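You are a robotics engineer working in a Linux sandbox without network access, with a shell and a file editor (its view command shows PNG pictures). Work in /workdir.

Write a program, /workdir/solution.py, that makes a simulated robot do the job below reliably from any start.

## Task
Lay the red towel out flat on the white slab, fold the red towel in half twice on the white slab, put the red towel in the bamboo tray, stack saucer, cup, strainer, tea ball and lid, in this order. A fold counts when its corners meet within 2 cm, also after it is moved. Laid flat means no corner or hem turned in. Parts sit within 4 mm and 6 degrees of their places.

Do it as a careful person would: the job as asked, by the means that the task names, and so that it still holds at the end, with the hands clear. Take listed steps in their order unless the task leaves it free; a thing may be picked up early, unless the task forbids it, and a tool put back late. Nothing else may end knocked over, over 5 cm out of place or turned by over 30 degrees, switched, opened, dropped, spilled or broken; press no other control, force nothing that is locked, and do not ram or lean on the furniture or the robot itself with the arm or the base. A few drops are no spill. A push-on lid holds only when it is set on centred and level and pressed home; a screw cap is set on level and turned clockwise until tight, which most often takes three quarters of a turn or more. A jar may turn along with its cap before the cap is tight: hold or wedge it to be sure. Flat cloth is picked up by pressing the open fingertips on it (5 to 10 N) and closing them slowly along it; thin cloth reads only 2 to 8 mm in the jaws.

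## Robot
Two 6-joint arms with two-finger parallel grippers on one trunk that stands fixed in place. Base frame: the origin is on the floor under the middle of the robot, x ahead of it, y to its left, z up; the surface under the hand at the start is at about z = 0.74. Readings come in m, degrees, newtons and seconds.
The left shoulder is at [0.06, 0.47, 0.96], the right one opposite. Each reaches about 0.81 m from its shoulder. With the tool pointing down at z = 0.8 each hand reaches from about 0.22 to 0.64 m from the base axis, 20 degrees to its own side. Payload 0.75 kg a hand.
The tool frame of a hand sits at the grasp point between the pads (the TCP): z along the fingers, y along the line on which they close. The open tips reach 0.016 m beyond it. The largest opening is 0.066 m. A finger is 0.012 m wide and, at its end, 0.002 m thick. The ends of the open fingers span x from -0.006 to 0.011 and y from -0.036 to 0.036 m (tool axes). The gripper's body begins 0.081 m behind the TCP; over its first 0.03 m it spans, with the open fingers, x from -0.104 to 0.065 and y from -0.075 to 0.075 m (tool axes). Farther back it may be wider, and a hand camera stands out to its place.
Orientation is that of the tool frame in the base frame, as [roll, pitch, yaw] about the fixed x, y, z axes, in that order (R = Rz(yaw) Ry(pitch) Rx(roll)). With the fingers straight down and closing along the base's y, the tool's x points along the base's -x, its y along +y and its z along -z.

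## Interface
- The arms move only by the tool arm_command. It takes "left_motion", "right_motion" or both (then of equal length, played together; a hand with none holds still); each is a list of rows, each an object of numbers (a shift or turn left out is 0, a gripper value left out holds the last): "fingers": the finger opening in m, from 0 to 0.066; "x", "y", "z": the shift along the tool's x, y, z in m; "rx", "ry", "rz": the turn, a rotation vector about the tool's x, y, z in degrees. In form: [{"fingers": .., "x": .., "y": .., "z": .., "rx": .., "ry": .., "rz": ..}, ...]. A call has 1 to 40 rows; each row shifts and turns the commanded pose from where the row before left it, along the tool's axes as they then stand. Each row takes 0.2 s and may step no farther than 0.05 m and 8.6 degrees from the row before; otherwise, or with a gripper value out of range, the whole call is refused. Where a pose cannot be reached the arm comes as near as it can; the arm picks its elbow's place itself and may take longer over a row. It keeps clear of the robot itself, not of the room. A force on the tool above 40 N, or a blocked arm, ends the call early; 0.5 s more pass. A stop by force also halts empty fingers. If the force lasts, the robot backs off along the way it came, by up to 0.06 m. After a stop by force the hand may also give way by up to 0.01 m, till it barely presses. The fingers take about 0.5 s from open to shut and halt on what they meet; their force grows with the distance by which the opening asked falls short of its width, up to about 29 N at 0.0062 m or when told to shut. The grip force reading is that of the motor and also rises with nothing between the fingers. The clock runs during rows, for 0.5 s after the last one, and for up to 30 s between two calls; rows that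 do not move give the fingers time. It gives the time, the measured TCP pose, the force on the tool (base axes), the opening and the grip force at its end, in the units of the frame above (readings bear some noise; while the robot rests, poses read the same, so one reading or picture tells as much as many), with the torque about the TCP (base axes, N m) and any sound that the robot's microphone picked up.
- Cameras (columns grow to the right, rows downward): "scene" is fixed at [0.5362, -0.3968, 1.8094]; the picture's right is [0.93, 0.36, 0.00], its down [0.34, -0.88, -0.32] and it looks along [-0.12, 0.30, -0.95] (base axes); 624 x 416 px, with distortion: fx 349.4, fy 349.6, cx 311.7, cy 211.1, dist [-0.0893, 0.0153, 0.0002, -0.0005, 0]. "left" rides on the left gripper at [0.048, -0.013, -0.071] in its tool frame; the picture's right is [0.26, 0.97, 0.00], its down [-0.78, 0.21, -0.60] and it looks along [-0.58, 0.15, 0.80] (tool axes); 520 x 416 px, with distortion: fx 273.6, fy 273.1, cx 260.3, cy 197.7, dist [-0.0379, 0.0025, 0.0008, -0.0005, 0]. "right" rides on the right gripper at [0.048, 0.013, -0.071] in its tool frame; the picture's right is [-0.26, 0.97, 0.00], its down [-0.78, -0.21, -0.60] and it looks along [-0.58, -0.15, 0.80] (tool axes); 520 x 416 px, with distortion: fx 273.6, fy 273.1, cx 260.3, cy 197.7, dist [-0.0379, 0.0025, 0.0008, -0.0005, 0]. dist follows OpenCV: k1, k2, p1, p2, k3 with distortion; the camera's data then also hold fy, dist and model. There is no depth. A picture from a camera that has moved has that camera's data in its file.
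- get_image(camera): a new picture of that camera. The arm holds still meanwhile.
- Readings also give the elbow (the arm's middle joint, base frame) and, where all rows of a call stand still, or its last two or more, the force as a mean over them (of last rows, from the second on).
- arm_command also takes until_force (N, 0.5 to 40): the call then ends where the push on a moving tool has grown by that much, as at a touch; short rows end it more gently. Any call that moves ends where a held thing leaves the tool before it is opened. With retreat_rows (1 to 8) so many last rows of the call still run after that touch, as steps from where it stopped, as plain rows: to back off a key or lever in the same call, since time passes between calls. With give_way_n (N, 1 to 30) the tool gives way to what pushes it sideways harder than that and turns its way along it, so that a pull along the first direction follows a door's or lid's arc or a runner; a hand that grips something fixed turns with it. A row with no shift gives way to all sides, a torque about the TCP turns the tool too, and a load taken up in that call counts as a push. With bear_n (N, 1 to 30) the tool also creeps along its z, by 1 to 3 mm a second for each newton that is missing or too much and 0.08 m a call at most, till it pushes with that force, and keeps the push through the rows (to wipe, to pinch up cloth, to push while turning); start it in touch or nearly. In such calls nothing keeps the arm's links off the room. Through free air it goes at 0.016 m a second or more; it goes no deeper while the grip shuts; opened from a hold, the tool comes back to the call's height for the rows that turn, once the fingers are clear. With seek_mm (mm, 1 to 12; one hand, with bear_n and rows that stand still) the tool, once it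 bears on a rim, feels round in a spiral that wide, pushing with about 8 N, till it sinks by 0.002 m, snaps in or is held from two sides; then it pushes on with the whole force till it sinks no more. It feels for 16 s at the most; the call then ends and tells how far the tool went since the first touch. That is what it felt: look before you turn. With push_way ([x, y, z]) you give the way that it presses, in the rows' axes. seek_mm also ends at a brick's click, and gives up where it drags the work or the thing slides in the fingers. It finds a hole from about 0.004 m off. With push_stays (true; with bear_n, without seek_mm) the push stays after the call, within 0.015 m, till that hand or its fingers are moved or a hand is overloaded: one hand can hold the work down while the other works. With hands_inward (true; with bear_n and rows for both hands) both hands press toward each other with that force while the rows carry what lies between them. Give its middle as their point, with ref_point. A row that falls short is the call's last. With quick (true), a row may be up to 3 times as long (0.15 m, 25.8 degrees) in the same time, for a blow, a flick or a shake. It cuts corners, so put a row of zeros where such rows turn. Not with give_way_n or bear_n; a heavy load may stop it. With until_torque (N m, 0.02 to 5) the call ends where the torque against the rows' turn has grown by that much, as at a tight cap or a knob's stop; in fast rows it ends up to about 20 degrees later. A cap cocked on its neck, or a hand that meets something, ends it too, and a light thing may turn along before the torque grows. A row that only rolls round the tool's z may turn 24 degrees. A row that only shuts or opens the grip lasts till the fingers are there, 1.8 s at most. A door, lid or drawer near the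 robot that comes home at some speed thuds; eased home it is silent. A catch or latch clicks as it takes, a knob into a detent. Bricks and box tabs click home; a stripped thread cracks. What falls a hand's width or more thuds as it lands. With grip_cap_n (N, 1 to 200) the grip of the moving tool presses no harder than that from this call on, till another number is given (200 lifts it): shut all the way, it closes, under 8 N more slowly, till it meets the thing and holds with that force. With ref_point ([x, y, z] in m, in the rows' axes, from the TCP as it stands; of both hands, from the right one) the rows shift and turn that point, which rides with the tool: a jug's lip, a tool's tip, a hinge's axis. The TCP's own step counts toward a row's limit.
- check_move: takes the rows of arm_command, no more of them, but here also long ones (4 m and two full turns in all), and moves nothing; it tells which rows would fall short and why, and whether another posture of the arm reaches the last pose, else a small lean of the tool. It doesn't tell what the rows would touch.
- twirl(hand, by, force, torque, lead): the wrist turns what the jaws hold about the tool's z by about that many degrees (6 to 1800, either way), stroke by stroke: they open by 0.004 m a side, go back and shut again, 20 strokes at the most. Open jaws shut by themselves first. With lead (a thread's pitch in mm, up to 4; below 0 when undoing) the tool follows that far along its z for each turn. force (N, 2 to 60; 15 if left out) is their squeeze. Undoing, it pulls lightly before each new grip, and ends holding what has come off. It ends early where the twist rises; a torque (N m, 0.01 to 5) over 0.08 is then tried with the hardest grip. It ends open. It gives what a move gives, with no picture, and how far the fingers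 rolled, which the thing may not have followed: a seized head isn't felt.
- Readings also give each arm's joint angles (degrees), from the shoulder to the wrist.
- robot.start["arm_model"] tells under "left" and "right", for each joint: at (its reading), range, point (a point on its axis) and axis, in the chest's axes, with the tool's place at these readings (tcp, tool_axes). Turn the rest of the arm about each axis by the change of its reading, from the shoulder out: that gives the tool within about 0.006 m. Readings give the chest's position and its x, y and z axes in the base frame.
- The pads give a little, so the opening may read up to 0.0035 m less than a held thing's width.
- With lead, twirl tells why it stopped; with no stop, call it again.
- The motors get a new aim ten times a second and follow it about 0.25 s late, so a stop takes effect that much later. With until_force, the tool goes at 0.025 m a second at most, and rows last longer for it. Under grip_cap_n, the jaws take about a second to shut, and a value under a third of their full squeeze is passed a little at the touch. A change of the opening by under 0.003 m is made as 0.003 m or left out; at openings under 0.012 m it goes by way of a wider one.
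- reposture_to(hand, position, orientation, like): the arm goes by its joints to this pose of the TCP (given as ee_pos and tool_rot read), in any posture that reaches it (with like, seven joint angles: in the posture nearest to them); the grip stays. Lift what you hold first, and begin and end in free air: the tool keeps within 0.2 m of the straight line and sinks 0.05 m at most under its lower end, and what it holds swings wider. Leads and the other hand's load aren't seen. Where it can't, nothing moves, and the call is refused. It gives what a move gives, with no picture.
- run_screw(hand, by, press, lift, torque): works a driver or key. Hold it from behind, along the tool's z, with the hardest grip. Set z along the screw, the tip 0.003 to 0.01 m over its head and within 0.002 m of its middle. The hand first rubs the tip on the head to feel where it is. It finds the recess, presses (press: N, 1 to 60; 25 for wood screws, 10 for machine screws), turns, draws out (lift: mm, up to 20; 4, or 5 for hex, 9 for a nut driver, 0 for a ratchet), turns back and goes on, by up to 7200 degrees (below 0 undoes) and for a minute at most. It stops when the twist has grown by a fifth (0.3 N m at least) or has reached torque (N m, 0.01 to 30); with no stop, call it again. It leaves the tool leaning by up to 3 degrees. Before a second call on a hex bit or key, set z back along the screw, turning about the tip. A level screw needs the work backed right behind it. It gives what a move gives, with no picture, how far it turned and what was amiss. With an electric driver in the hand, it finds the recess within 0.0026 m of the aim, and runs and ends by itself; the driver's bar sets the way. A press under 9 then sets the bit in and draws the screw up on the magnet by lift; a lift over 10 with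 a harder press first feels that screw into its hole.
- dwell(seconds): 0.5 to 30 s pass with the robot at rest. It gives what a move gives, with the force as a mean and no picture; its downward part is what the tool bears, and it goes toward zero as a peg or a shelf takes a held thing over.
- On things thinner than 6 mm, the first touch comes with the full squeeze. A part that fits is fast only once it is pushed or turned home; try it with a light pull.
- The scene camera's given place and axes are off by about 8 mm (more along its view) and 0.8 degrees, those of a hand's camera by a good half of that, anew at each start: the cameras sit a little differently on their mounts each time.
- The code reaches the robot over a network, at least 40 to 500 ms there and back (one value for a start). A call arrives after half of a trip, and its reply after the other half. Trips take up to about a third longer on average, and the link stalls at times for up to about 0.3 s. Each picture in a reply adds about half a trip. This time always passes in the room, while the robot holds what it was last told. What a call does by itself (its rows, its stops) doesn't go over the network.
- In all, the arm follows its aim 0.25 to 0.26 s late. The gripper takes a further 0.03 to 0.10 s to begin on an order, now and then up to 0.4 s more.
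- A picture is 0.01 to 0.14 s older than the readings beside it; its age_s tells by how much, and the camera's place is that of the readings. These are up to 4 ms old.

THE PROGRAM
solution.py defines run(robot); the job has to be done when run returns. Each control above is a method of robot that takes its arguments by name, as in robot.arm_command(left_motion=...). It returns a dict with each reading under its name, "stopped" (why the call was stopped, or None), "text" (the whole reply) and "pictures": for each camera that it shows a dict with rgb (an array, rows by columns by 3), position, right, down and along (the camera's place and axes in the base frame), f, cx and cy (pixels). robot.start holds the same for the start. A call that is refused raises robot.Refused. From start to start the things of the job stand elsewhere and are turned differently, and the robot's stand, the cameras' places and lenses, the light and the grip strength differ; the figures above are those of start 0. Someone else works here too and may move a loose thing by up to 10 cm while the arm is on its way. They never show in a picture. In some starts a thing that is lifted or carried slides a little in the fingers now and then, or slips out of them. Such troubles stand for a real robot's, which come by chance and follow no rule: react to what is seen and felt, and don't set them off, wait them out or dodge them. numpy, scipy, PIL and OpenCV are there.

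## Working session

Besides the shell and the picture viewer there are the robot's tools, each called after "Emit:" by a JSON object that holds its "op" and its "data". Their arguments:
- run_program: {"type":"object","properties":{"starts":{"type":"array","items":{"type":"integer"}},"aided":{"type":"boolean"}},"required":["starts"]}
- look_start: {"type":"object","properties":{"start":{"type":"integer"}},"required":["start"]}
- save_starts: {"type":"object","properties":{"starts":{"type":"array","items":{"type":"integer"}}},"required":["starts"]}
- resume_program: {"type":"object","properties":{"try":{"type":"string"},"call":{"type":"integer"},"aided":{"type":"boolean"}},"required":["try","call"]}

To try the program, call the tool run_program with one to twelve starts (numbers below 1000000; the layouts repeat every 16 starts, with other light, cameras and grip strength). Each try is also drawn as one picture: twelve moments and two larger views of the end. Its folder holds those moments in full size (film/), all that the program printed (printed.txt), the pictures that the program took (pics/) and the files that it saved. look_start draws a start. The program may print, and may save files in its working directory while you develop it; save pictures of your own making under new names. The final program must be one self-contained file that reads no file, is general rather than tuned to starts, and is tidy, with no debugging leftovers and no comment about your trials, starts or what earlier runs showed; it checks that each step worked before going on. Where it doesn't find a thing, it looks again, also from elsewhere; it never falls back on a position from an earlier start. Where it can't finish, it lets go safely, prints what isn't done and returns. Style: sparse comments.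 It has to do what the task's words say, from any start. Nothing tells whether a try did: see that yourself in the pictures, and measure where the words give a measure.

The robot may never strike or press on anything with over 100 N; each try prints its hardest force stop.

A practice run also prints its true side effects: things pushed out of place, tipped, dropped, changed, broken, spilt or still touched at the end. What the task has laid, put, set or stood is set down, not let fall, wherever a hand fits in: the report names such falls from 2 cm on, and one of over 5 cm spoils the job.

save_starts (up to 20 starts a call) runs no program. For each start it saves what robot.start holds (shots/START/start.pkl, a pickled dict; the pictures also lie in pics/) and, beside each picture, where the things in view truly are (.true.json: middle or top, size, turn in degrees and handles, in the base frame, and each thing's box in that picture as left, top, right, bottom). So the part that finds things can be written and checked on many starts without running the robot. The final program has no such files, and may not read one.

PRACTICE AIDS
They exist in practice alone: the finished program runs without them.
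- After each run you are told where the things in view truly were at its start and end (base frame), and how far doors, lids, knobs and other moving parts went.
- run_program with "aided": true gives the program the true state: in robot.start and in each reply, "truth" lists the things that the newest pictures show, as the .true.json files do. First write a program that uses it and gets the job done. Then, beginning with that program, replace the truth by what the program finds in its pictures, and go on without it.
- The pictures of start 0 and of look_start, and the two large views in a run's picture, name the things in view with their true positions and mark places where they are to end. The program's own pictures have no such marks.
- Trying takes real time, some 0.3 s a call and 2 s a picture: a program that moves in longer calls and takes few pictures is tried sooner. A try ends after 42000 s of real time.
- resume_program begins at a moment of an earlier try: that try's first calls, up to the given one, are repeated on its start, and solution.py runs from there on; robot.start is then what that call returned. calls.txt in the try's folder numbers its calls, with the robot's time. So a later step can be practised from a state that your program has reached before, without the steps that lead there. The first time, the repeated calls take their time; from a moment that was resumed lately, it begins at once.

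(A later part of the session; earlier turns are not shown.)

View /workdir/v/m.png

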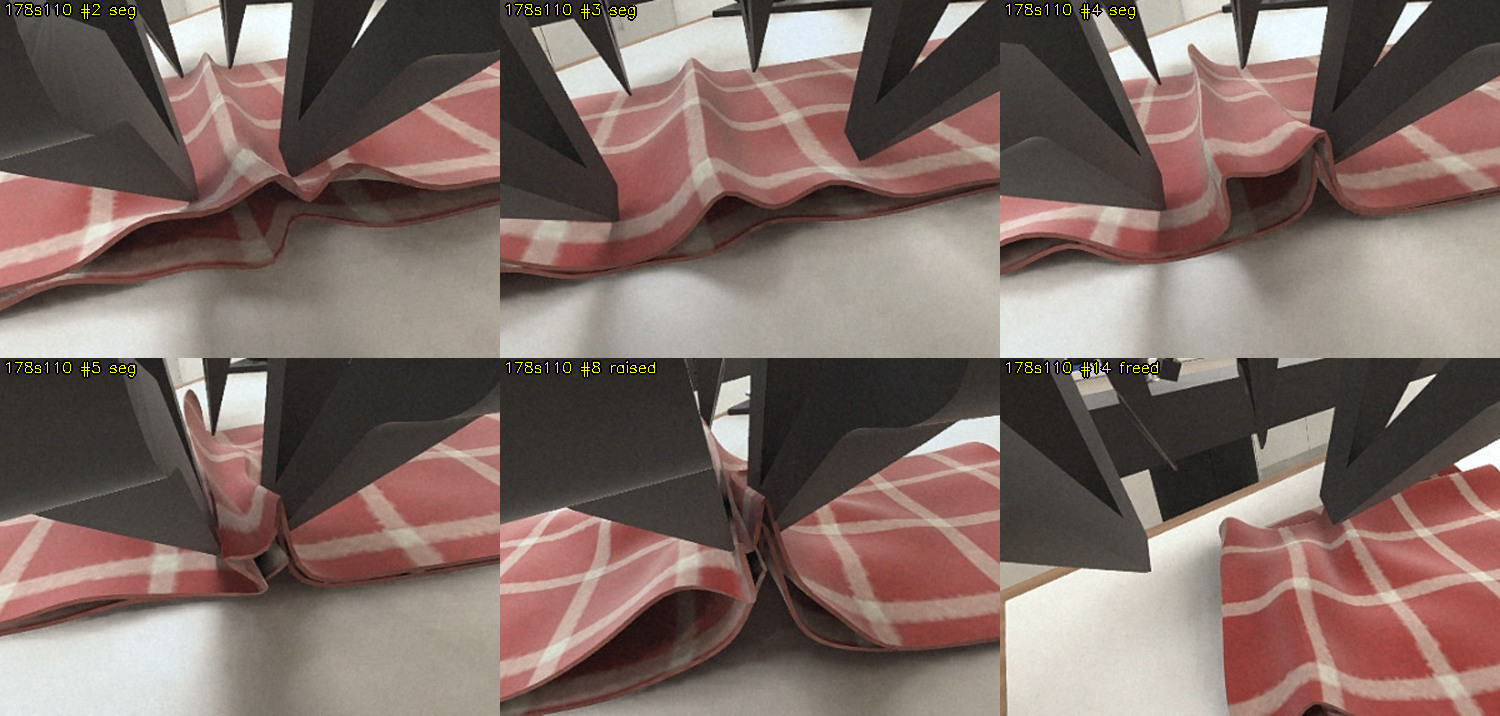

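```bash
cd /workdir && ls && wc -l src/*.py | tail -80 && cat src/ridge.py
```

```text
__pycache__
after.py
an1.py
an2.py
an3.py
an4.py
an5.py
an6.py
an7.py
an8.py
bl.py
bl2.py
bl3.py
both.py
callat.py
cat2.py
chain.py
corners.pkl
corners.py
crop.py
cz.py
d1.py
d2.py
d3.py
dog.txt
dry.py
ears.py
ed.py
f1.py
f2.sh
final.py
first.py
first2.py
firsts.py
fz.py
g.py
hg.py
hp.py
hq.py
hs.py
hs2.py
hv.py
hz.py
ir.py
k1.py
k2.py
lay.py
lib.py
mk.sh
mont.py
moved.py
off.py
old
p2.py
p3.py
p3.sh
p4.py
p5.py
packets.pkl
peaks.pkl
pick.py
pics
pin.py
pv.py
q1.py
q10.py
q11.py
q2.py
q3.py
q4.py
q5.py
q6.py
q7.py
q8.py
q9.py
raw.py
runs
sc.py
sh.py
shots
solution.py
src
start0
sum.py
sum.sh
sw.py
t1.py
t10.py
t11.py
t12.py
t13.py
t14.py
t15.py
t16.py
t17.py
t2.py
t3.py
t4.py
t5.py
t6.py
t7.py
t8.py
t9.py
tl.py
tu.py
tv.py
v
variant.txt
wid.py
z.py
zh.py
zs.py
zz.py
   306 src/base.py
   118 src/calib.py
   120 src/cam.py
   163 src/cloth.py
   173 src/dev.py
    28 src/e1.py
    28 src/e10.py
    29 src/e11.py
    33 src/e12.py
    15 src/e13.py
    29 src/e14.py
    27 src/e15.py
    30 src/e16.py
    32 src/e17.py
    23 src/e18.py
    20 src/e19.py
    53 src/e2.py
    17 src/e20.py
    15 src/e21.py
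    38 src/e22.py
    29 src/e23.py
    23 src/e24.py
    11 src/e25.py
    31 src/e26.py
    21 src/e27.py
    13 src/e28.py
    16 src/e29.py
    17 src/e3.py
    23 src/e30.py
    23 src/e31.py
    16 src/e32.py
    36 src/e33.py
    14 src/e34.py
     4 src/e35.py
    26 src/e36.py
    18 src/e4.py
     7 src/e40.py
    10 src/e41.py
    24 src/e42.py
    17 src/e43.py
    37 src/e44.py
    15 src/e45.py
     7 src/e46.py
    26 src/e47.py
    38 src/e48.py
     7 src/e49.py
    44 src/e5.py
    21 src/e50.py
    28 src/e51.py
    31 src/e52.py
    34 src/e53.py
     8 src/e54.py
    25 src/e55.py
    46 src/e56.py
    13 src/e57.py
    23 src/e58.py
     9 src/e59.py
    53 src/e6.py
     9 src/e60.py
    18 src/e61.py
    20 src/e62.py
    10 src/e63.py
     9 src/e64.py
    22 src/e7.py
    35 src/e8.py
     8 src/e9.py
   402 src/flat.py
    85 src/fold.py
   173 src/fold_old.py
    57 src/main.py
   181 src/parts.py
   155 src/ridge.py
   313 src/tea.py
   311 src/tea_roll.py
   157 src/towel.py
    74 src/tray.py
    73 src/x.py
  4253 total


# ---------------------------------------------------------------- lifting the towel by a line

ROLL = 36.0
PRESS = 4.5


class Ridge:
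    """A line of the towel across the heading yaw, which each hand pinches up at its place to the left of the middle."""

    def __init__(self, rig, middle, yaw, places, lean=0.0):
        self.rig, self.middle, self.yaw, self.places = rig, at(middle, rig.table), yaw, places
        self.tools = {}
        for h, left in places.items():
            inward = -np.copysign(90, left - 0.001)
            tilt = h.tilt_for(self.middle + left * direction(yaw + 90), yaw + inward, lean)
            self.tools[h] = tool(inward, 20 if tilt is None else tilt)

    def poses(self, ahead, height, roll=0.0):
        """The jaws stand across the line, and the fingers point back by roll."""
        poses = {}
        for h, left in self.places.items():
            p = self.middle + ahead * direction(self.yaw) + left * direction(self.yaw + 90) + height * UP
            poses[h] = p, h.ease(p, about_z(np.radians(self.yaw)) @ about_y(np.radians(roll)) @ self.tools[h], 2)
        return poses

    def move(self, path, **options):
        """Along a path of (way ahead, height, roll, gap). Cloth that shifts in the jaws may stop a call."""
        for _ in range(4):
            if self.rig.go({h: [(*self.poses(*point[:3])[h], point[3]) for point in path] for h in self.places}, **options):
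                break
            path = path[min(np.argmin([abs(point[3] - h.gap) for point in path]) for h in self.places):]

    def lead(self, path, step=0.014, **options):
        draw(self.rig, [self.poses(*point) for point in path], step=step, **options)

    def land(self, gap, floor, above=0.07):
        self.move([(0, height, 0, gap) for height in (above, 0.025)])
        self.move([(0, floor + 0.01, 0, gap)], step=0.006)
        self.rig.settle(list(self.places), 0.0015, height=0.005)
        self.move([(0, floor, 0, gap)], step=0.005, free=False)
        for h in self.places: print('   down', h.name, ((h.tip - h.goal[0]) @ about_z(np.radians(self.yaw)) * 1000).round(1), 'tilt %.0f' % np.degrees(np.arccos(-h.pose[1][2, 2]))) #D

    def shut(self, floor, press=2.0):
        self.move([(0, floor, 0, 0)] * 2, press=press)
        print('   shut', [(h.gap, h.grip) for h in self.places]) #D
        squeeze(self.rig, list(self.places))
        self.show('pinched', []); print('   grip', [h.grip for h in self.places]) #D

    def pinch(self, gap, floor, press=PRESS):
        """Gathers the cloth that lies in this gap."""
        self.land(gap, floor)
        self.move([(0, floor, 0, w) for w in (gap, *np.arange(gap, 0.016, -0.0053), 0.014)], press=press)
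        self.shut(floor, min(press, 2))

    def drift(self, gaps, length, floor, **options):
        """Closes the jaws while the cloth slides sideways: the table then can't hold a lower layer back."""
        goals, start, aside = {h: [] for h in self.places}, self.middle, direction(self.yaw - 90)
        for gap, way in zip(gaps, np.r_[0, np.linspace(0, length, len(gaps) - 1)]):
            self.middle = start + way * aside
            for h, pose in self.poses(0, floor).items():
                goals[h].append((*pose, gap))
        self.rig.go(goals, slant=0.2 * aside, **options)
        print('   drifted', [(h.gap, h.force[2], ((h.tip - self.poses(0, floor)[h][0]) @ about_z(np.radians(self.yaw)) * 1000).round(1)) for h in self.places]); self.rig.look(self.rig.right, 'seg') #D

    def pinch_deep(self, floor):
        """Raises a low crease in both layers of folded cloth, then gathers it into a fold so tall that the inner layer can't slip out."""
        self.land(0.045, floor)
        self.drift([0.045] * 3 + [V['g1']] * 6, V['d1'], floor, press=8, grip_cap_n=7)
        self.move([(0, 0.03, 0, 0.03)], step=0.007, grip_cap_n=200)
        self.land(OPEN, floor, 0.03)
        self.rig.look(self.rig.right, 'seg') #D
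        self.drift([OPEN] * 2 + [*np.linspace(OPEN, 0.044, 6)], V['d2'], floor, press=V['N2'])
        self.drift(np.linspace(0.044, 0.014, 7), V['d3'], floor, press=V['N3'])
        self.shut(floor)

    def spread(self, gap, floor, press=PRESS):
        """Undoes a pinch."""
        self.move([(0, floor, 0, w) for w in np.linspace(0.014, gap, 7)], press=press)
        self.move([(0, height, 0, gap) for height in (0.025, 0.07)], step=0.012)

    def take(self, floor=0.001):
        """Pinches up a single layer and draws it taut."""
        for _ in range(3):
            self.pinch(0.047, floor)
            if all(0.0007 < h.gap < 0.0052 for h in self.places):
                return self.tighten(0.006)
            self.spread(0.047, floor)
        raise Slip

    def peel(self, floor):
        """Pinches up the top layer of folded cloth: under a light touch the lower ones stay. True if that worked."""
        for _ in range(3):
            self.pinch(0.047, floor, 1.0)
            gaps = [h.gap for h in self.places]
            if 0.0007 < min(gaps) and max(gaps) < 0.0028:
                return True
            self.spread(0.047, floor, 2.0)
            floor += 0.0015 * (max(gaps) >= 0.0028) - 0.0025 * (min(gaps) <= 0.0007)
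            self.tighten(-0.012 * (max(gaps) >= 0.0028))
        return False

    def tighten(self, by):
        self.places = {h: left - by * h.side for h, left in self.places.items()}

    def hang(self, length, roll=0.0):
        """Lifts the ridge backward, which drags the front half clear of the table without curling it."""
        self.lead([(-back * length, up * length, back * roll) for back, up in ((0.06, 0.2), (0.27, 0.5), (0.54, 0.75), (0.77, 0.9), (0.85, 1.15))])

    def lay(self, end, yaw, length, rolls, low=0.006):
        """Lays the hanging cloth down, so fast at first that it streams behind and lands with its hems trailing."""
        self.middle, self.yaw = at(end, self.rig.table), yaw
        back, height = -0.125 - 0.9 * length, 0.012 + 1.12 * length
        swing = [(back + 0.12, height - 0.058, rolls[1]), (back + 0.215, 0.84 * length - 0.063, rolls[2])]
        self.lead([(back, height + rise, rolls[0]) for rise in (0.01, 0)], 0.02, rest=3)
        self.show('hang', []); t = self.rig.last['clock'] #D
        self.lead(swing, 0.15, turn=25, quick=True)
        print('   flung %.1f' % (self.rig.last['clock'] - t)); self.show('touch', []) #D
        self.lead(np.linspace(swing[1], [0, low, rolls[3]], 4)[1:], 0.016)

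    def steer(self, end, yaw, heights, roll):
        """Draws the ridge along the table to end, turning it to this heading on the way."""
        path = []
        for self.middle, self.yaw, height in zip(*(np.linspace(a, b, len(heights) + 1)[1:] for a, b in ((self.middle, end), (self.yaw, yaw))), heights):
            path.append(self.poses(0, height, roll))
        draw(self.rig, path, step=0.012, turn=4, free=False)

    def wheel(self, pivot, yaw, height):
        """Draws the ridge round a point (behind it, to its left) to this heading."""
        arm, path = np.array([pivot[0], -pivot[1], 0]), []
        centre = self.middle - about_z(np.radians(self.yaw)) @ arm
        for self.yaw in np.linspace(self.yaw, yaw, 6)[1:]:
            self.middle = centre + about_z(np.radians(self.yaw)) @ arm
            path.append(self.poses(0, height))
        draw(self.rig, path, step=0.012, turn=4, free=False)

    def release(self):
        self.move([astride(out, 0.006 + rise, gap) for gap, out, rise in
                   ((0.012, 0, 0), (0.03, 0, 0), (0.03, 0.018, 0.002), (0.03, 0.036, 0.01), (0.03, 0.042, 0.06))], step=0.01, free=False)

    def show(self, tag, hands=True): #D
        layers(self.rig, tag, self.middle, self.yaw) #D
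        for h in (self.places if hands is True else hands): self.rig.look(h, tag) #D


def across(rig, left, right):
    """The ridge between these points of the short edges."""
    middle, yaw, width = edge_between(left, right)
    return Ridge(rig, middle, yaw + 180, {h: (0.027 - width / 2) * h.side for h in rig.hands})


def astride(ahead, height, gap):
    """The rolled jaws with their lower fingertip there."""
    return ahead - np.cos(np.radians(ROLL)) * gap / 2, height + np.sin(np.radians(ROLL)) * gap / 2, ROLL, gap
```

```bash
cd /workdir && cat src/fold.py
```

```text
# ---------------------------------------------------------------- folding

ASLANT = -50.0      # heading of the strip for the second fold
TOWARD = -95.0      # heading in which the packet is drawn into the tray


def folded(rig, top, size, yaw, leeway=0.0):
    """The towel as it lies, if it has this size all along its sides."""
    sheet = Sheet(top, size, yaw)
    least, most = {STRIP: ([[-0.0045], [-0.001]], [[0.0105], [0.014]]), PACKET: ([[-0.01], [-0.005]], [[0.0115], [0.0135]])}[size]
    good = np.all(np.maximum(least - sheet.excess, sheet.excess - most) < leeway + rig.leeway)
    print('CHECK', good, (sheet.excess * 1000).round().astype(int).tolist()); t = layers(rig, 'FOLD', sheet.middle, sheet.yaw, False) #D
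    if not good:
        raise Slip
    return sheet


def first_fold(rig, corners):
    """Pinches the towel up at the middles of its short edges and lays it down toward the robot. Gives the strip."""
    ridge = across(rig, corners[:2].mean(0), corners[2:].mean(0))
    layers(rig, 'flat', ridge.middle, ridge.yaw) #D
    ridge.take()
    ridge.hang(0.125, 30)
    ridge.lay([0.355, ridge.middle[1]], 180.0, 0.12, (45, 30, 25, ROLL))
    ridge.release()
    return folded(rig, stand_back(rig, 0.005), STRIP, 0.0)


def second_fold(rig, strip):
    """Turns the strip till both hands can pinch it up across its middle, and lays it down with the fold left standing."""
    centre = at([min(near_hem(rig) + 0.168, 0.456), -0.095], rig.table)
    for _ in range(3):
        if abs(strip.yaw - ASLANT) > 4 or dist(strip.middle, centre) > 0.017:
            strip = turn_strip(rig, strip, centre, ASLANT)
    layers(rig, 'spun', strip.middle, strip.yaw - 90, False) #D
    ridge = Ridge(rig, strip.middle, strip.yaw - 90, {rig.left: 0.015 - SHORT / 4, rig.right: SHORT / 4 - 0.024}, 32)
    ridge.pinch_deep(0.005)
    if not all(0.0007 < h.gap < 0.012 for h in rig.hands):
        ridge.spread(OPEN, 0.005)
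        raise Slip
    ridge.tighten(0.003)
    ridge.tools = {h: tool(90 * h.side, 36) for h in rig.hands}
    ridge.lead([(0, 0.035, 0)])
    ridge.show('raised', [rig.right]) #D
    ridge.hang(0.164, 28)
    ridge.middle, ridge.yaw = at([0.35, min(-0.01, rig.border - 0.2)], rig.table), -172.0
    ridge.lead([(-0.15, 0.212, 0), (-0.02, 0.212, -35)], 0.02)      # bent to and fro, the layers hang close together
    ridge.lay(ridge.middle, ridge.yaw, 0.174, (50, 31, 18, 4), 0.011)
    ridge.show('laid', []) #D
    ridge.wheel((0.12, 0.064), -112.0, 0.014)
    ridge.show('steered', []) #D
    ridge.move([(gap / 2, 0.014, 0, gap) for gap in (0.012, 0.03, 0.05)] + [(0.025, 0.08, 0, 0.05)], step=0.012, free=False)
    ridge.show('freed', [rig.right]) #D
    folded(rig, stand_back(rig, 0.005), PACKET, ridge.yaw)
    return ridge


def stow(rig, ridge):
    """Takes the packet by its raised fold and draws it into the tray over the near rim."""
    centre, yaw = find_tray(rig)
    ridge = Ridge(rig, ridge.middle - 0.006 * direction(ridge.yaw), ridge.yaw, {rig.right: 0.0})
    path = [astride(0.8 * gap, 0.004, gap) for gap in np.linspace(0.048, 0.012, 6)]
    for _ in range(3):
        ridge.move([astride(0.046, height, 0.048) for height in (0.07, 0.015)])
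        rig.settle([rig.right], 0.002)
        ridge.move([astride(0.046, 0.004, 0.048)], step=0.005, free=False)
        ridge.show('before') #D
        ridge.move(path, step=0.006, free=False)
        ridge.move([astride(0.002, 0.006, 0)] * 2, free=False)
        ridge.show('shut'); print('   grip', rig.right.grip) #D
        if holds(rig.right):
            break
        ridge.middle = ridge.middle - 0.006 * direction(ridge.yaw)
    squeeze(rig, [rig.right])
    ridge.steer(centre - 0.2 * direction(yaw), yaw, (0.02, 0.035, 0.05, 0.05), ROLL)
    ridge.show('entry') #D
    ridge.middle = centre
    ridge.lead([(-0.04, 0.05, ROLL), (0.02, 0.04, ROLL), (0.08, 0.014, ROLL)])
    ridge.show('down') #D
    ridge.middle = centre + 0.08 * direction(yaw) + 0.008 * UP
    ridge.release()
    rig.go({rig.right: (*carry(rig.right, centre + [-0.08, 0.035, 0.25], -22, 0), OPEN)}, rest=1)
    folded(rig, with_towel(Top(rig.look(rig.right), centre + 0.012 * UP, 0.2, 0.001)), PACKET, yaw, 0.0025)
```

```bash
cd /workdir && cat src/main.py src/e62.py src/e63.py && cat final.py && cat variant.txt && grep -n "def pinch_both" -A32 runs/174_start92/solution.py; grep -n "def second_fold" -A32 runs/174_start92/solution.py
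```

```text
# ---------------------------------------------------------------- the job

def put_towel_away(rig):
    """Lays the towel flat, folds and stows it, and starts over whenever a step has not come out well."""
    was_flat = False
    for attempt in range(16):
        if rig.last['clock'] > LIMIT: break #D
        folded_before, was_flat, rig.leeway = was_flat, False, 0.0003 * attempt
        try:
            slide_tray(rig, aside(rig), 0.025)
            corners = flatten(rig, folded_before or attempt % 3 == 2)
            t = truth(rig, reply=rig.seen); print('FLAT', t and t['lies_open'], t and t['top_z'], rig.last['clock']) #D
            was_flat = True
            return stow(rig, second_fold(rig, first_fold(rig, corners)))
        except MISHAPS:
            failed(rig) #D
            put_down(rig)
    raise Trouble('it did not come out neatly folded')


def return_tray(rig):
    if rig.tray_home:
        slide_tray(rig, rig.tray_home, 0.012)
        layers(rig, 'RESULT', *rig.tray_home, False) #D
    park(rig, [rig.right])


def let_go_safely(rig):
    try:
        if rig.left.load:
            set_down(rig, rig.left, rig.left.load[0].home)
        put_down(rig)
    except MISHAPS:
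        rig.left.load = None
        rig.fingers(rig.hands, OPEN)


def run(robot):
    rig = Rig(robot)
    rig = RIG #D
    steps = [(survey, 4, 'finding the slab, and with it the whole job'), (put_towel_away, 1, 'folding the towel into the tray'),
             (return_tray, 3, 'putting the tray back'), (stack, 3, 'stacking the tea things'), (park, 1, 'clearing the hands')]
    for step, tries, what in steps:
        for _ in range(tries):
            try:
                step(rig)
                break
            except MISHAPS as trouble:
                failed(rig) #D
                reason = str(trouble) or 'something slipped'
                let_go_safely(rig)
        else:
            print(f'Not done: {what} ({reason}).')
            if step is survey:
                return

LIMIT, HARD, TEA = 750, 1250, 0
class Stop(BaseException): pass
_sb = stand_back
def stand_back(rig, *a):
    if rig.last['clock'] > HARD and not a: raise Stop
    return _sb(rig, *a)
_stack = stack
def stack(rig):
    if rig.last['clock'] < TEA or CUP.home is not None: _stack(rig)
_run = run
def run(robot):
    global RIG
    dog = threading.Timer(8000, lambda: (save(start=robot.start, start0=rig.start0, state=keep(rig)), os._exit(3))); dog.daemon = True; dog.start()
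    rig = RIG = Rig(robot); rig.start0 = robot.start
    try:
        _run(robot); rig.look(None, 'end')
        if robot.start.get('truth') and LID.placed: tea_report(rig)
    except Stop: print('STOP')
    finally: save(start=robot.start, start0=rig.start0, state=keep(rig))

def job(rig):
    V.update(variant())
    resume(rig, '177')
    strip = Sheet(stand_back(rig, 0.004), STRIP, ASLANT)
    rig.leeway = 0.02
    try:
        ridge = second_fold(rig, strip)
        if V.get('stow'): stow(rig, ridge)
    except Slip: failed(rig)
import re,ast,sys
names='base cam calib cloth towel ridge flat tray fold parts tea main'.split()
s=''.join(open(f'/workdir/src/{n}.py').read() for n in names)
s='\n'.join(l for l in s.split('\n') if not l.rstrip().endswith('#D'))
s=re.sub(r'\n{4,}','\n\n\n',s).rstrip()+'\n'
out=sys.argv[1] if len(sys.argv)>1 else '/workdir/solution.py'
open(out,'w').write(s)
t=ast.parse(s)
words=re.findall(r'[A-Za-z_]\w*',s)
import collections,builtins; C=collections.Counter(words)
for n in ast.walk(t):
    if isinstance(n,(ast.FunctionDef,ast.ClassDef)) and C[n.name]<2: print('unused def',n.name)
    if isinstance(n,ast.Attribute) and isinstance(n.ctx,ast.Store) and not any(isinstance(m,ast.Attribute) and isinstance(m.ctx,ast.Load) and m.attr==n.attr for m in ast.walk(t)): print('unused attr',n.attr,n.lineno)
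glob=set(dir(builtins))
for n in t.body:
    if isinstance(n,(ast.FunctionDef,ast.ClassDef)): glob.add(n.name)
    elif isinstance(n,(ast.Import,ast.ImportFrom)):
        for a in n.names:
            glob.add(a.asname or a.name)
            if C[a.asname or a.name]<2: print('unused import',a.name)
    else:
        for m in ast.walk(n):
            if isinstance(m,ast.Name) and isinstance(m.ctx,ast.Store):
                glob.add(m.id)
                if C[m.id]<2: print('unused global',m.id)
def funcs(b):
    for n in b:
        if isinstance(n,ast.FunctionDef): yield n
        elif isinstance(n,ast.ClassDef): yield from funcs(n.body)
for f in funcs(t.body):
    st={m.id for m in ast.walk(f) if isinstance(m,ast.Name) and isinstance(m.ctx,ast.Store)}|{a.arg for m in ast.walk(f) if isinstance(m,ast.arguments) for a in m.args+m.kwonlyargs+[x for x in (m.vararg,m.kwarg) if x]}|{m.name for m in ast.walk(f) if isinstance(m,ast.FunctionDef) and m is not f}|{m.name for m in ast.walk(f) if isinstance(m,ast.ExceptHandler) and m.name}
    ld={m.id for m in ast.walk(f) if isinstance(m,ast.Name) and isinstance(m.ctx,ast.Load)}
    for x in ld-st-glob: print('UNDEFINED',x,'in',f.name)
    for x in st-ld-{'_','self'}: print('unused local',x,'in',f.name)
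print(len(s.split('\n')),'lines; longest',max(map(len,s.split('\n'))),'; prints:',[l.strip()[:60] for l in s.split('\n') if 'print(' in l])

1677:def second_fold(rig, strip):
1678-    """Turns the strip till both hands can pinch it up across its middle, and lays it down with the fold left standing."""
1679-    centre = at([near_hem(rig) + 0.165, -0.097], rig.table)
1680-    for _ in range(3):
1681-        if abs(strip.yaw - ASLANT) > 4 or dist(strip.middle, centre) > 0.02:
1682-            strip = turn_strip(rig, strip, centre, ASLANT)
1683-    layers(rig, 'spun', strip.middle, strip.yaw - 90, False) #D
1684-    ridge = Ridge(rig, strip.middle, strip.yaw - 90, {rig.left: 0.015 - SHORT / 4, rig.right: SHORT / 4 - 0.024}, 32)
1685-    ridge.pinch(0.045, 0.005, drift=True)
1686-    if not all(0.0007 < h.gap < 0.007 for h in rig.hands):
1687-        ridge.spread(0.045, 0.005)
1688-        raise Slip
1689-    ridge.tighten(0.003)
1690-    ridge.tools = {h: tool(90 * h.side, 36) for h in rig.hands}
1691-    ridge.lead([(0, 0.035, 0)])
1692-    ridge.show('raised', [rig.right]) #D
1693-    ridge.hang(0.178, 28)
1694-    ridge.middle, ridge.yaw = at([0.35, min(-0.01, rig.border - 0.2)], rig.table), -172.0
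1695-    ridge.lead([(-0.15, 0.225, 0), (-0.02, 0.225, -35)], 0.02)      # bent to and fro, the layers hang close together
1696-    ridge.lay(ridge.middle, ridge.yaw, 0.188, (50, 31, 18, 4), 0.011)
1697-    ridge.show('laid', []) #D
1698-    ridge.wheel((0.12, 0.064), -112.0, 0.014)
1699-    ridge.show('steered', []) #D
1700-    ridge.move([(gap / 2, 0.014, 0, gap) for gap in (0.012, 0.03, 0.05)] + [(0.025, 0.08, 0, 0.05)], step=0.012, free=False)
1701-    ridge.show('freed', [rig.right]) #D
1702-    folded(rig, stand_back(rig, 0.005), PACKET, ridge.yaw)
1703-    return ridge
1704-
1705-
1706-def stow(rig, ridge):
1707-    """Takes the packet by its raised fold and draws it into the tray over the near rim."""
1708-    centre, yaw = find_tray(rig)
1709-    ridge = Ridge(rig, ridge.middle - 0.006 * direction(ridge.yaw), ridge.yaw, {rig.right: 0.0})
```

```bash
cd /workdir && cat src/base.py src/towel.py
```

```text
from functools import cached_property

import numpy as np
import cv2
from scipy import ndimage
from scipy.spatial.transform import Rotation as Rot

TIP = np.array([0.003, 0.0, 0.016])     # middle of the fingertips, tool axes
UPPER, FORE, WRIST = np.array([0.0595, 0.0, 0.3]), 0.3, 0.2
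LOW = np.radians([-170, -100, 24, -170, 16, -172])
HIGH = np.radians([170, 68, 174, 170, 123, 172])
BAND = np.radians([0.12, 0.7, 0.4, 0.25, 0.22, 0.15])      # how far friction holds a joint behind its order
STIFF = np.array([45.0, 160, 140, 12, 35, 12])              # N m a radian
BODY_BALLS = [(x, y, -0.089, 0.017) for x in (-0.014, 0.014) for y in (-0.06, -0.03, 0, 0.03, 0.06)] + \
             [(-0.085, 0, -0.115, 0.031), (-0.045, 0, -0.125, 0.02), (0, 0, -0.125, 0.032), (0, 0, -0.16, 0.032)]
FINGER_BALLS = [(0.003, 0.001, 0.011, 0.006), (0.002, 0.005, -0.004, 0.011), (0.001, 0.008, -0.027, 0.018), (0, 0.008, -0.055, 0.027)]
SHUT_FINGERS = np.array([(x, s * y, z) for s in (-1, 1) for xs, y, z in (((-2, 9), 4, 16), ((-12, 14), 17, -14), ((-28, 26), 42, -45)) for x in xs]) / 1000
OPEN = 0.066
SLAB = (0.4, 0.5)
UP = np.array([0.0, 0.0, 1.0])


class Trouble(Exception):
    pass


class Slip(Exception):
    pass


MISHAPS = (Slip, Trouble, ValueError, IndexError, TypeError, cv2.error)     # the last ones come of pictures that show too little


# ---------------------------------------------------------------- geometry

def unit(v):
    v = np.asarray(v, float)
    return v / max(np.linalg.norm(v), 1e-9)


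def dist(a, b):
    return float(np.linalg.norm(np.asarray(a)[:2] - np.asarray(b)[:2]))


def heading(v):
    return np.degrees(np.arctan2(v[1], v[0]))


def direction(deg):
    return np.array([np.cos(np.radians(deg)), np.sin(np.radians(deg)), 0.0])


def wrap(angle, period=360.0):
    return (angle + period / 2) % period - period / 2


def at(p, z):
    return np.array([p[0], p[1], z], float)


def about_y(a):
    c, s = np.cos(a), np.sin(a)
    return np.array([[c, 0, s], [0, 1, 0], [-s, 0, c]])


def about_z(a):
    c, s = np.cos(a), np.sin(a)
    return np.array([[c, -s, 0], [s, c, 0], [0, 0, 1]])


def turned(vector):
    return cv2.Rodrigues(np.array(vector, float))[0]


def turn_between(Ra, Rb):
    return Rot.from_matrix(Ra.T @ Rb).as_rotvec()


def tool(yaw, tilt=0.0, spin=0.0):
    """Fingers down, leaning by tilt toward the heading yaw and closing across it, then spun about their own axis."""
    return about_z(np.radians(yaw)) @ about_y(np.radians(180 - tilt)) @ about_z(np.radians(spin))


# ---------------------------------------------------------------- arms

class Hand:
    """Poses are those of the fingertips' middle; joint vectors are in radians, without the offsets the motors don't see."""

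    def __init__(self, name, start):
        self.name, self.side = name, 1.0 if name == 'left' else -1.0
        self.shoulder = np.array(start['chest position'], float) + start['arm_model'][name]['point'][1]
        self.offset, self.shift = np.zeros(6), np.zeros(3)
        self.mount = self.load = None
        self.read(start)
        self.order = self.aim = self.slack = self.q

    def links(self, q):
        upper = about_z(q[0]) @ about_y(q[1])
        fore = upper @ about_y(q[2])
        R = fore @ about_z(q[3]) @ about_y(q[4]) @ about_z(q[5])
        elbow = self.shoulder + self.shift + upper @ UPPER
        wrist = elbow + FORE * fore[:, 2]
        return elbow, wrist, wrist + WRIST * R[:, 2], R

    def forward(self, q):
        _, _, tcp, R = self.links(q)
        return tcp + R @ TIP, R

    def inverse(self, tip, R, near):
        w = tip - R @ TIP - WRIST * R[:, 2] - self.shoulder - self.shift
        upper, crook = np.linalg.norm(UPPER), np.arctan2(UPPER[0], UPPER[2])
        bend = np.arccos(np.clip((w @ w - upper ** 2 - FORE ** 2) / (2 * upper * FORE), -1, 1))
        rise = np.arctan2(np.hypot(w[0], w[1]), w[2]) - np.arctan2(FORE * np.sin(bend), upper + FORE * np.cos(bend))
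        arm = [np.arctan2(w[1], w[0]), rise - crook, bend + crook]
        M = (about_z(arm[0]) @ about_y(arm[1] + arm[2])).T @ R
        a, b, c = np.arctan2(M[1, 2], M[0, 2]), np.arccos(np.clip(M[2, 2], -1, 1)), np.arctan2(M[2, 1], -M[2, 0])
        return near + wrap(np.array(arm + [a, b, c]) - near, 2 * np.pi)

    def read(self, reply):
        n, s = self.name, -self.side
        j = reply[n + '_joint angles']
        R = Rot.from_euler('xyz', reply[n + '_tool_rot'], degrees=True).as_matrix()
        rough = np.radians([s * j[0], j[1], j[3], s * j[4], j[5], s * j[6]])
        fine = self.inverse(reply[n + '_ee_pos'] + self.shift + R @ TIP, R, rough)
        self.q = fine if np.abs(fine - rough).max() < 0.01 else rough
        self.gap, self.grip = reply[n + '_finger_gap'], reply[n + '_grip_force']
        self.force = np.array(reply[n + '_ft_force'], float) #D

    def order_for(self, aim, gain=1.0):
        """The order that brings the joints to aim: friction holds each a dead band behind its order, at slack."""
        change = aim - self.slack
        moves = np.abs(change) > 0.15 * BAND
        self.slack = np.where(moves, self.slack + change, self.slack)
        self.order = np.where(moves, self.slack + np.sign(change) * BAND - (1 - gain) * change, self.order)
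        self.aim = aim
        return self.order

    def row(self, a, b):
        (_, _, p, R), (_, _, p2, R2) = self.links(a), self.links(b)
        return [*map(float, R.T @ (p2 - p)), *map(float, np.degrees(turn_between(R, R2)))]

    def pushing(self, q, force):
        """The aim at which the soft joints push with this force where the fingertips are held up at q."""
        tip = self.forward(q)[0]
        return q + np.array([(self.forward(q + 1e-4 * e)[0] - tip) @ force for e in np.eye(6)]) / 1e-4 / STIFF

    @property
    def pose(self):
        return self.forward(self.q + self.offset)

    @property
    def tip(self):
        return self.pose[0]

    @property
    def goal(self):
        return self.forward(self.aim + self.offset)

    def bearing(self, p):
        return heading(np.asarray(p)[:2] - self.shoulder[:2])

    def reaches(self, tip, R, spare=0.0):
        q = self.inverse(np.asarray(tip, float), R, np.array([0, 0, 1, 0, 1.0, 0]))
        return bool(np.all(q > LOW + np.radians(spare)) and np.all(q < HIGH - np.radians(spare)))

    def tilt_for(self, tip, yaw, wish=0.0):
        """The tilt nearest to wish with which tip is reached with ease, or None."""
        tilts = sorted(np.arange(-45.0, 80.0), key=lambda t: abs(t - wish))
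        return next((t for t in tilts if self.reaches(tip, tool(yaw, t), 4)), None)

    def lean(self, tip, yaw=None, wish=0.0):
        yaw = self.bearing(tip) if yaw is None else yaw
        tilt = self.tilt_for(tip, yaw, wish)
        if tilt is None:
            raise Trouble(f'the {self.name} hand does not reach {np.round(tip, 2)}')
        return tool(yaw, tilt)

    def ease(self, tip, R, spare=4.0):
        """R, leant toward or away from the shoulder by as little as the reach needs."""
        axis = np.cross(direction(self.bearing(tip)), UP)
        for tilt in sorted(np.radians(np.arange(-60.0, 80.0, 2)), key=abs):
            if self.reaches(tip, turned(tilt * axis) @ R, spare):
                return turned(tilt * axis) @ R
        raise Trouble(f'the {self.name} hand does not reach {np.round(tip, 2)}')

    def balls(self, tip, R, gap=OPEN):
        """Centres and radii of balls that fill the hand and the forearm."""
        fingers = [(x, s * (gap / 2 + y), z, r) for s in (-1, 1) for x, y, z, r in FINGER_BALLS]
        own = np.array(BODY_BALLS + fingers + [(0.05, -0.013 * self.side, -0.073, 0.017)])
        elbow, wrist, tcp, _ = self.links(self.inverse(np.asarray(tip, float), R, np.array([0, 0, 1, 0, 1.0, 0])))
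        return np.r_[tcp + own[:, :3] @ R.T, np.linspace(wrist, elbow, 7)], np.r_[own[:, 3], [0.035] * 7]


def space(a, b):
    """Least distance between two sets of balls."""
    return float((np.linalg.norm(a[0][:, None] - b[0], axis=2) - a[1][:, None] - b[1]).min())


class Rig:
    def __init__(self, robot):
        self.robot = robot
        self.left, self.right = Hand('left', robot.start), Hand('right', robot.start)
        self.hands = (self.left, self.right)
        self.last = robot.start
        self.table = 0.74
        self.scene = self.slab = self.slab_yaw = self.border = self.tray_home = None
        self.white, self.leeway = {}, 0.0

    def command(self, **arguments):
        """True if all rows were played."""
        try:
            self.last = self.robot.arm_command(**arguments)
        except self.robot.Refused:
            print('!! refused', sys.exc_info()[1]) #D
            return False
        for h in self.hands:
            h.read(self.last)
        return not (self.last['stopped'] or 'short by' in self.last['text'])

    def spacing(self, steps):
        states = {h: steps.get(h, (h.q, None)) for h in self.hands}
        return space(*(h.balls(*h.forward(q + h.offset), opening or h.gap) for h, (q, opening) in states.items()))

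    def send(self, tracks, free=True, gain=1.0, **options):
        """tracks: hand -> [(joints, opening)], one a row. True if all rows were played."""
        rows, longest = {h: [] for h in tracks}, np.array([0.045, 7.8]) * (3.28 if options.get('quick') else 1)
        if min(self.spacing(dict(zip(tracks, steps))) for steps in zip(*tracks.values())) < min(self.spacing({}) - 0.004, 0):
            raise Trouble('the hands would meet')
        for steps in zip(*tracks.values()):
            before = {h: h.order for h in tracks}
            moves = {h: h.order_for(aim, gain) - before[h] for h, (aim, _) in zip(tracks, steps)}
            for n in range(1, 200):
                parts = [[h.row(before[h] + moves[h] * k / n, before[h] + moves[h] * (k + 1) / n) for k in range(n)] for h in tracks]
                if np.all(np.linalg.norm(np.reshape(parts, (-1, 2, 3)), axis=2) < longest):
                    break
            for h, own, (_, opening) in zip(tracks, parts, steps):
                grip = {} if opening is None else {'fingers': float(np.clip(opening, 0, OPEN))}
                rows[h] += [dict(zip(('x', 'y', 'z', 'rx', 'ry', 'rz'), row), **grip) for row in own]
        played = all(self.command(**{h.name + '_motion': r[k:k + 40] for h, r in rows.items()}, **options) for k in range(0, len(rows[h]), 40))
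        for h in tracks:
            if not played:
                h.order = h.aim = h.slack = h.q
            elif free:
                h.order, h.slack = h.order + h.q - h.slack, h.q
        return played

    def go(self, goals, step=0.03, turn=6.0, rest=0, press=0.0, slant=0.0, **options):
        """goals: hand -> (tip, rotation, opening) or a list of such; None keeps a value. The hands move together."""
        goals = {h: g if isinstance(g, list) else [g] for h, g in goals.items()}
        tracks = {h: [] for h in goals}
        now = {h: h.goal for h in goals}
        for k in range(len(next(iter(goals.values())))):
            legs, n = {}, 1
            for h, g in goals.items():
                tip, R, opening = (tuple(g[k]) + (None, None))[:3]
                tip, R = now[h][0] if tip is None else np.asarray(tip, float), now[h][1] if R is None else R
                legs[h] = (*now[h], tip, turn_between(now[h][1], R), opening)
                n = max(n, np.linalg.norm(tip - now[h][0]) / step, np.degrees(np.linalg.norm(legs[h][3])) / turn)
                now[h] = (tip, R)
            n = int(np.ceil(n - 1e-6))
            for h, (a, Ra, b, w, opening) in legs.items():
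                for i in range(1, n + 1):
                    near, tip = (tracks[h][-1][0] if tracks[h] else h.aim) + h.offset, a + (b - a) * i / n
                    q = h.inverse(tip, h.ease(tip, Ra @ turned(w * i / n), 0), near)
                    tracks[h].append((q - h.offset, opening))
        if press:
            tracks, options['free'] = {h: [(h.pushing(q, press * (slant - UP)), opening) for q, opening in t] for h, t in tracks.items()}, False
        return self.send({h: t + [t[-1]] * rest for h, t in tracks.items()}, **options)

    def settle(self, hands, within=0.0015, tries=3, height=None):
        """Repeats the last aim till the fingertips are there, within that much aside and that height."""
        for _ in range(tries):
            off = [h for h in hands if dist(h.tip, h.goal[0]) > within or abs(h.tip[2] - h.goal[0][2]) > (height or within)]
            if off:
                self.send({h: [(h.aim, None)] * 2 for h in off}, gain=0.5)

    def fingers(self, hands, opening, **options):
        """Moves only the fingers, and waits till they stand."""
        for _ in range(6):
            before = [h.gap for h in hands]
            self.command(**{h.name + '_motion': [{'fingers': float(opening)}] for h in hands}, **options)
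            if all(abs(h.gap - gap) < 0.0004 or abs(h.gap - opening) < 0.001 for h, gap in zip(hands, before)):
                break

    def picture(self, camera):
        return self.robot.get_image(camera=camera)['pictures'][camera]

    def look(self, hand=None):
        return self.place(View(self.picture(hand.name if hand else 'scene'), hand))

    def place(self, view):
        hand = view.hand
        if self.scene is None:
            return view
        view.white = self.white[hand]
        view.clear = np.ones(view.rgb.shape[:2], np.uint8)
        if hand:
            _, _, tcp, R = hand.links(hand.q + hand.offset)
            view.p, view.R = tcp + R @ hand.mount[0], R @ hand.mount[1]
            if hand.gap > 0.02:
                view.clear[hand.fingers] = 0
            else:
                cv2.fillConvexPoly(view.clear, cv2.convexHull(view.pixels(tcp + SHUT_FINGERS @ R.T).astype(np.int32)), 0)
        else:
            view.p, view.R = self.scene
        return view


# ---------------------------------------------------------------- handling the towel

BITE = 0.022        # how far inside a corner the fingers close


def holds(h):
    return 0.0007 < h.gap < 0.016


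def other(rig, h):
    return rig.right if h is rig.left else rig.left


def nearer_hand(rig, p):
    return min(rig.hands, key=lambda h: dist(h.shoulder, p))


def nearest_x(rig):
    return max(rig.slab[0] - 0.2, 0.245)


def has_room(rig, points):
    """Whether a hand there keeps clear of the robot's stand and the tea things."""
    return (points[..., 0] > nearest_x(rig) - 0.015) & (points[..., 1] < rig.border - 0.03)


def carry(h, p, tilt=0.0, yaw=None):
    p = np.array(p, float)
    return p, h.lean(p, yaw, tilt)


def draw(rig, path, **options):
    """Moves hands that hold the towel through these poses. Raises Slip if one loses it."""
    for _ in range(3):
        played = rig.go({h: [poses[h] for poses in path] for h in path[0]}, **options)
        if not all(holds(h) for h in path[0]):
            print('   SLIP', [(h.gap, h.tip) for h in path[0]]) #D
            raise Slip
        if played:
            break
        path = path[int(np.argmin([sum(np.linalg.norm(h.tip - poses[h][0]) for h in poses) for poses in path])):]


def with_towel(top):
    if not list(top.outlines()):
        raise Trouble('the towel was not found')
    return top


def overview(rig, height=0.001):
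    top = Top(rig.look(), rig.slab + [0, -0.1, height], 0.56, 0.002)
    top.seen[int(top.pixels(rig.slab + [0.31, 0, 0])[1]):] = False      # beyond the table
    return with_towel(top)


def stand_back(rig, height=0.001):
    """An overview with the hands out of the way. Notes how far the tea things reach onto the slab."""
    park(rig)
    top = overview(rig, height)
    dark = (top.rgb[..., 0] < 0.6) & top.seen & ~top.shaped(top.cloth, cv2.MORPH_DILATE, 0.012)
    slab = cv2.fillConvexPoly(np.zeros(dark.shape, np.uint8), top.pixels(rectangle(rig.slab, rig.slab_yaw, SLAB, 0)).astype(np.int32), 1)
    patches, count = ndimage.label(top.shaped(dark & (slab > 0), cv2.MORPH_OPEN, 0.014))
    spans = [top.places(np.argwhere(patches == k + 1)[:, ::-1])[:, 1] - rig.slab[1] for k in range(count)]
    rig.border = rig.slab[1] + max(min([0.24] + [y.min() for y in spans if y.max() > 0.235]), 0.12)
    return top


def facing(h, p, distance=0.12):
    """A pose from which the open fingers point at p."""
    tools = [tool(h.bearing(p), tilt) for tilt in sorted(range(-40, 60, 2), key=abs)]
    R = next((R for R in tools if h.reaches(p - distance * R[:, 2], R, 4)), None)
    if R is None:
        raise Slip
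    return p - distance * R[:, 2], R, OPEN


def hover(rig, spots):
    """A close view of each hand's spot."""
    rig.go({h: facing(h, at(p, rig.table)) for h, p in spots.items()})
    return {h: Top(rig.look(h), at(p, rig.table + 0.001), 0.15, 0.001) for h, p in spots.items()}


def squeeze(rig, hands):
    """Jaws that meet soft cloth early stop with little force; shut anew, they press it flat."""
    for _ in range(2):
        weak = [h for h in hands if holds(h) and h.grip < 12]
        if weak:
            rig.go({h: (None, None, h.gap + 0.003) for h in weak}, free=False)
            rig.go({h: (None, None, 0) for h in weak}, rest=1, free=False)


def pinch(rig, poses, force=1.0):
    """Gathers the cloth with the fingertips on the table, and eases off to shut them."""
    rig.go({h: [(p + 0.05 * UP, R, OPEN), (p + 0.012 * UP, R)] for h, (p, R) in poses.items()})
    rig.settle(poses, 0.002)
    rig.go({h: (p - 0.002 * UP, R) for h, (p, R) in poses.items()}, step=0.005, free=False)
    down = {h: h.aim for h in poses}
    e1 = {h: h.tip - poses[h][0] for h in poses} #D
    for _ in range(3):
        rows = int(max(h.gap for h in poses) / 0.009) + 1
        if rig.send({h: [(h.pushing(down[h], -force * UP), w) for w in [None, *np.linspace(h.gap, 0.014, rows + 1)[1:]]] for h in poses}, free=False):
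            break
    for _ in range(3):
        if rig.send({h: [(down[h], 0)] * 2 for h in poses}, free=False):
            break
    g0 = {h: (h.gap, h.grip) for h in poses} #D
    squeeze(rig, poses)
    for h in poses: print('  pinch', h.name, poses[h][0][:2], 'tilt %.0f' % np.degrees(np.arccos(-poses[h][1][2, 2])), 'down', (e1[h] * 1000).round(1), 'shut', ((h.tip - poses[h][0]) * 1000).round(1), 'gap', h.gap, h.grip, g0[h], 't', rig.last['clock']) #D
    return all(holds(h) for h in poses)


def let_go(rig, hands):
    rig.go({h: [(None, None, max(h.gap, 0.012)), (None, None, max(h.gap, 0.024)), (h.tip + 0.05 * UP,),
                (*carry(h, at(h.tip, max(h.tip[2] + 0.05, rig.table + 0.12))), OPEN)] for h in hands}, step=0.02)


def put_down(rig):
    """Draws what the hands hold down onto the table and lets go."""
    holding = [h for h in rig.hands if holds(h)]
    for hands in [h for h in rig.hands if h not in holding], holding:
        if hands and hands is holding and hands[0].tip[2] > rig.table + 0.04:
            middle = np.mean([h.tip for h in hands], 0)
            end = at([0.3 if middle[0] > 0.42 else 0.5, 0.06 * sum(h.side for h in hands) - 0.02], rig.table + 0.03)
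            rig.go({h: (h.tip + end - middle,) for h in hands}, step=0.02, free=False)
        if hands:
            rig.fingers(hands, 0.03)
            rig.go({h: (at(h.tip, max(h.tip[2], rig.table + 0.14)),) for h in hands})
            park(rig, hands)


def slide(rig, start, goal, spots):
    """Moves the towel from start to goal (centre, heading) under fingertips pressed on each hand's spot (ahead, left)."""
    def poses(share, height):
        centre, yaw = (a + share * (b - a) for a, b in zip(start, goal))
        taut = 1 + 0.04 * share * (len(spots) - 1)
        places = {h: at(centre + ahead * direction(yaw) + taut * left * direction(yaw + 90), rig.table + height) for h, (ahead, left) in spots.items()}
        return {h: (p, h.ease(p, tool(yaw - (start[1] + goal[1]) / 2 - 45 * h.side), 1), 0.03) for h, p in places.items()}

    for height in (0.08, 0.015):
        rig.go(poses(0, height))
    rig.go(poses(0, -0.004), step=0.006, free=False)
    rig.go({h: [poses(share, -0.004)[h] for share in (0.33, 0.67, 1)] for h in spots}, step=0.01, free=False)
    rig.go(poses(1, 0.06), step=0.015)


def pull(rig, sheet, shift):
    """Draws the spread towel along the table by its leading side. Gives it as it lies then."""
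    centre, spot = sheet.corners.mean(0), unit(at(shift, 0)) * [0.07, 0.15, 0]
    slide(rig, (centre, 0.0), (centre + shift + 0.008 * unit(shift), 0.0), {nearer_hand(rig, centre + spot + shift): spot[:2]})
    return Sheet(stand_back(rig))


def turn_strip(rig, strip, centre, yaw):
    slide(rig, (strip.middle, strip.yaw), (centre, yaw), {h: (0, 0.13 * h.side) for h in rig.hands})
    return Sheet(stand_back(rig, 0.004), STRIP, yaw)
```

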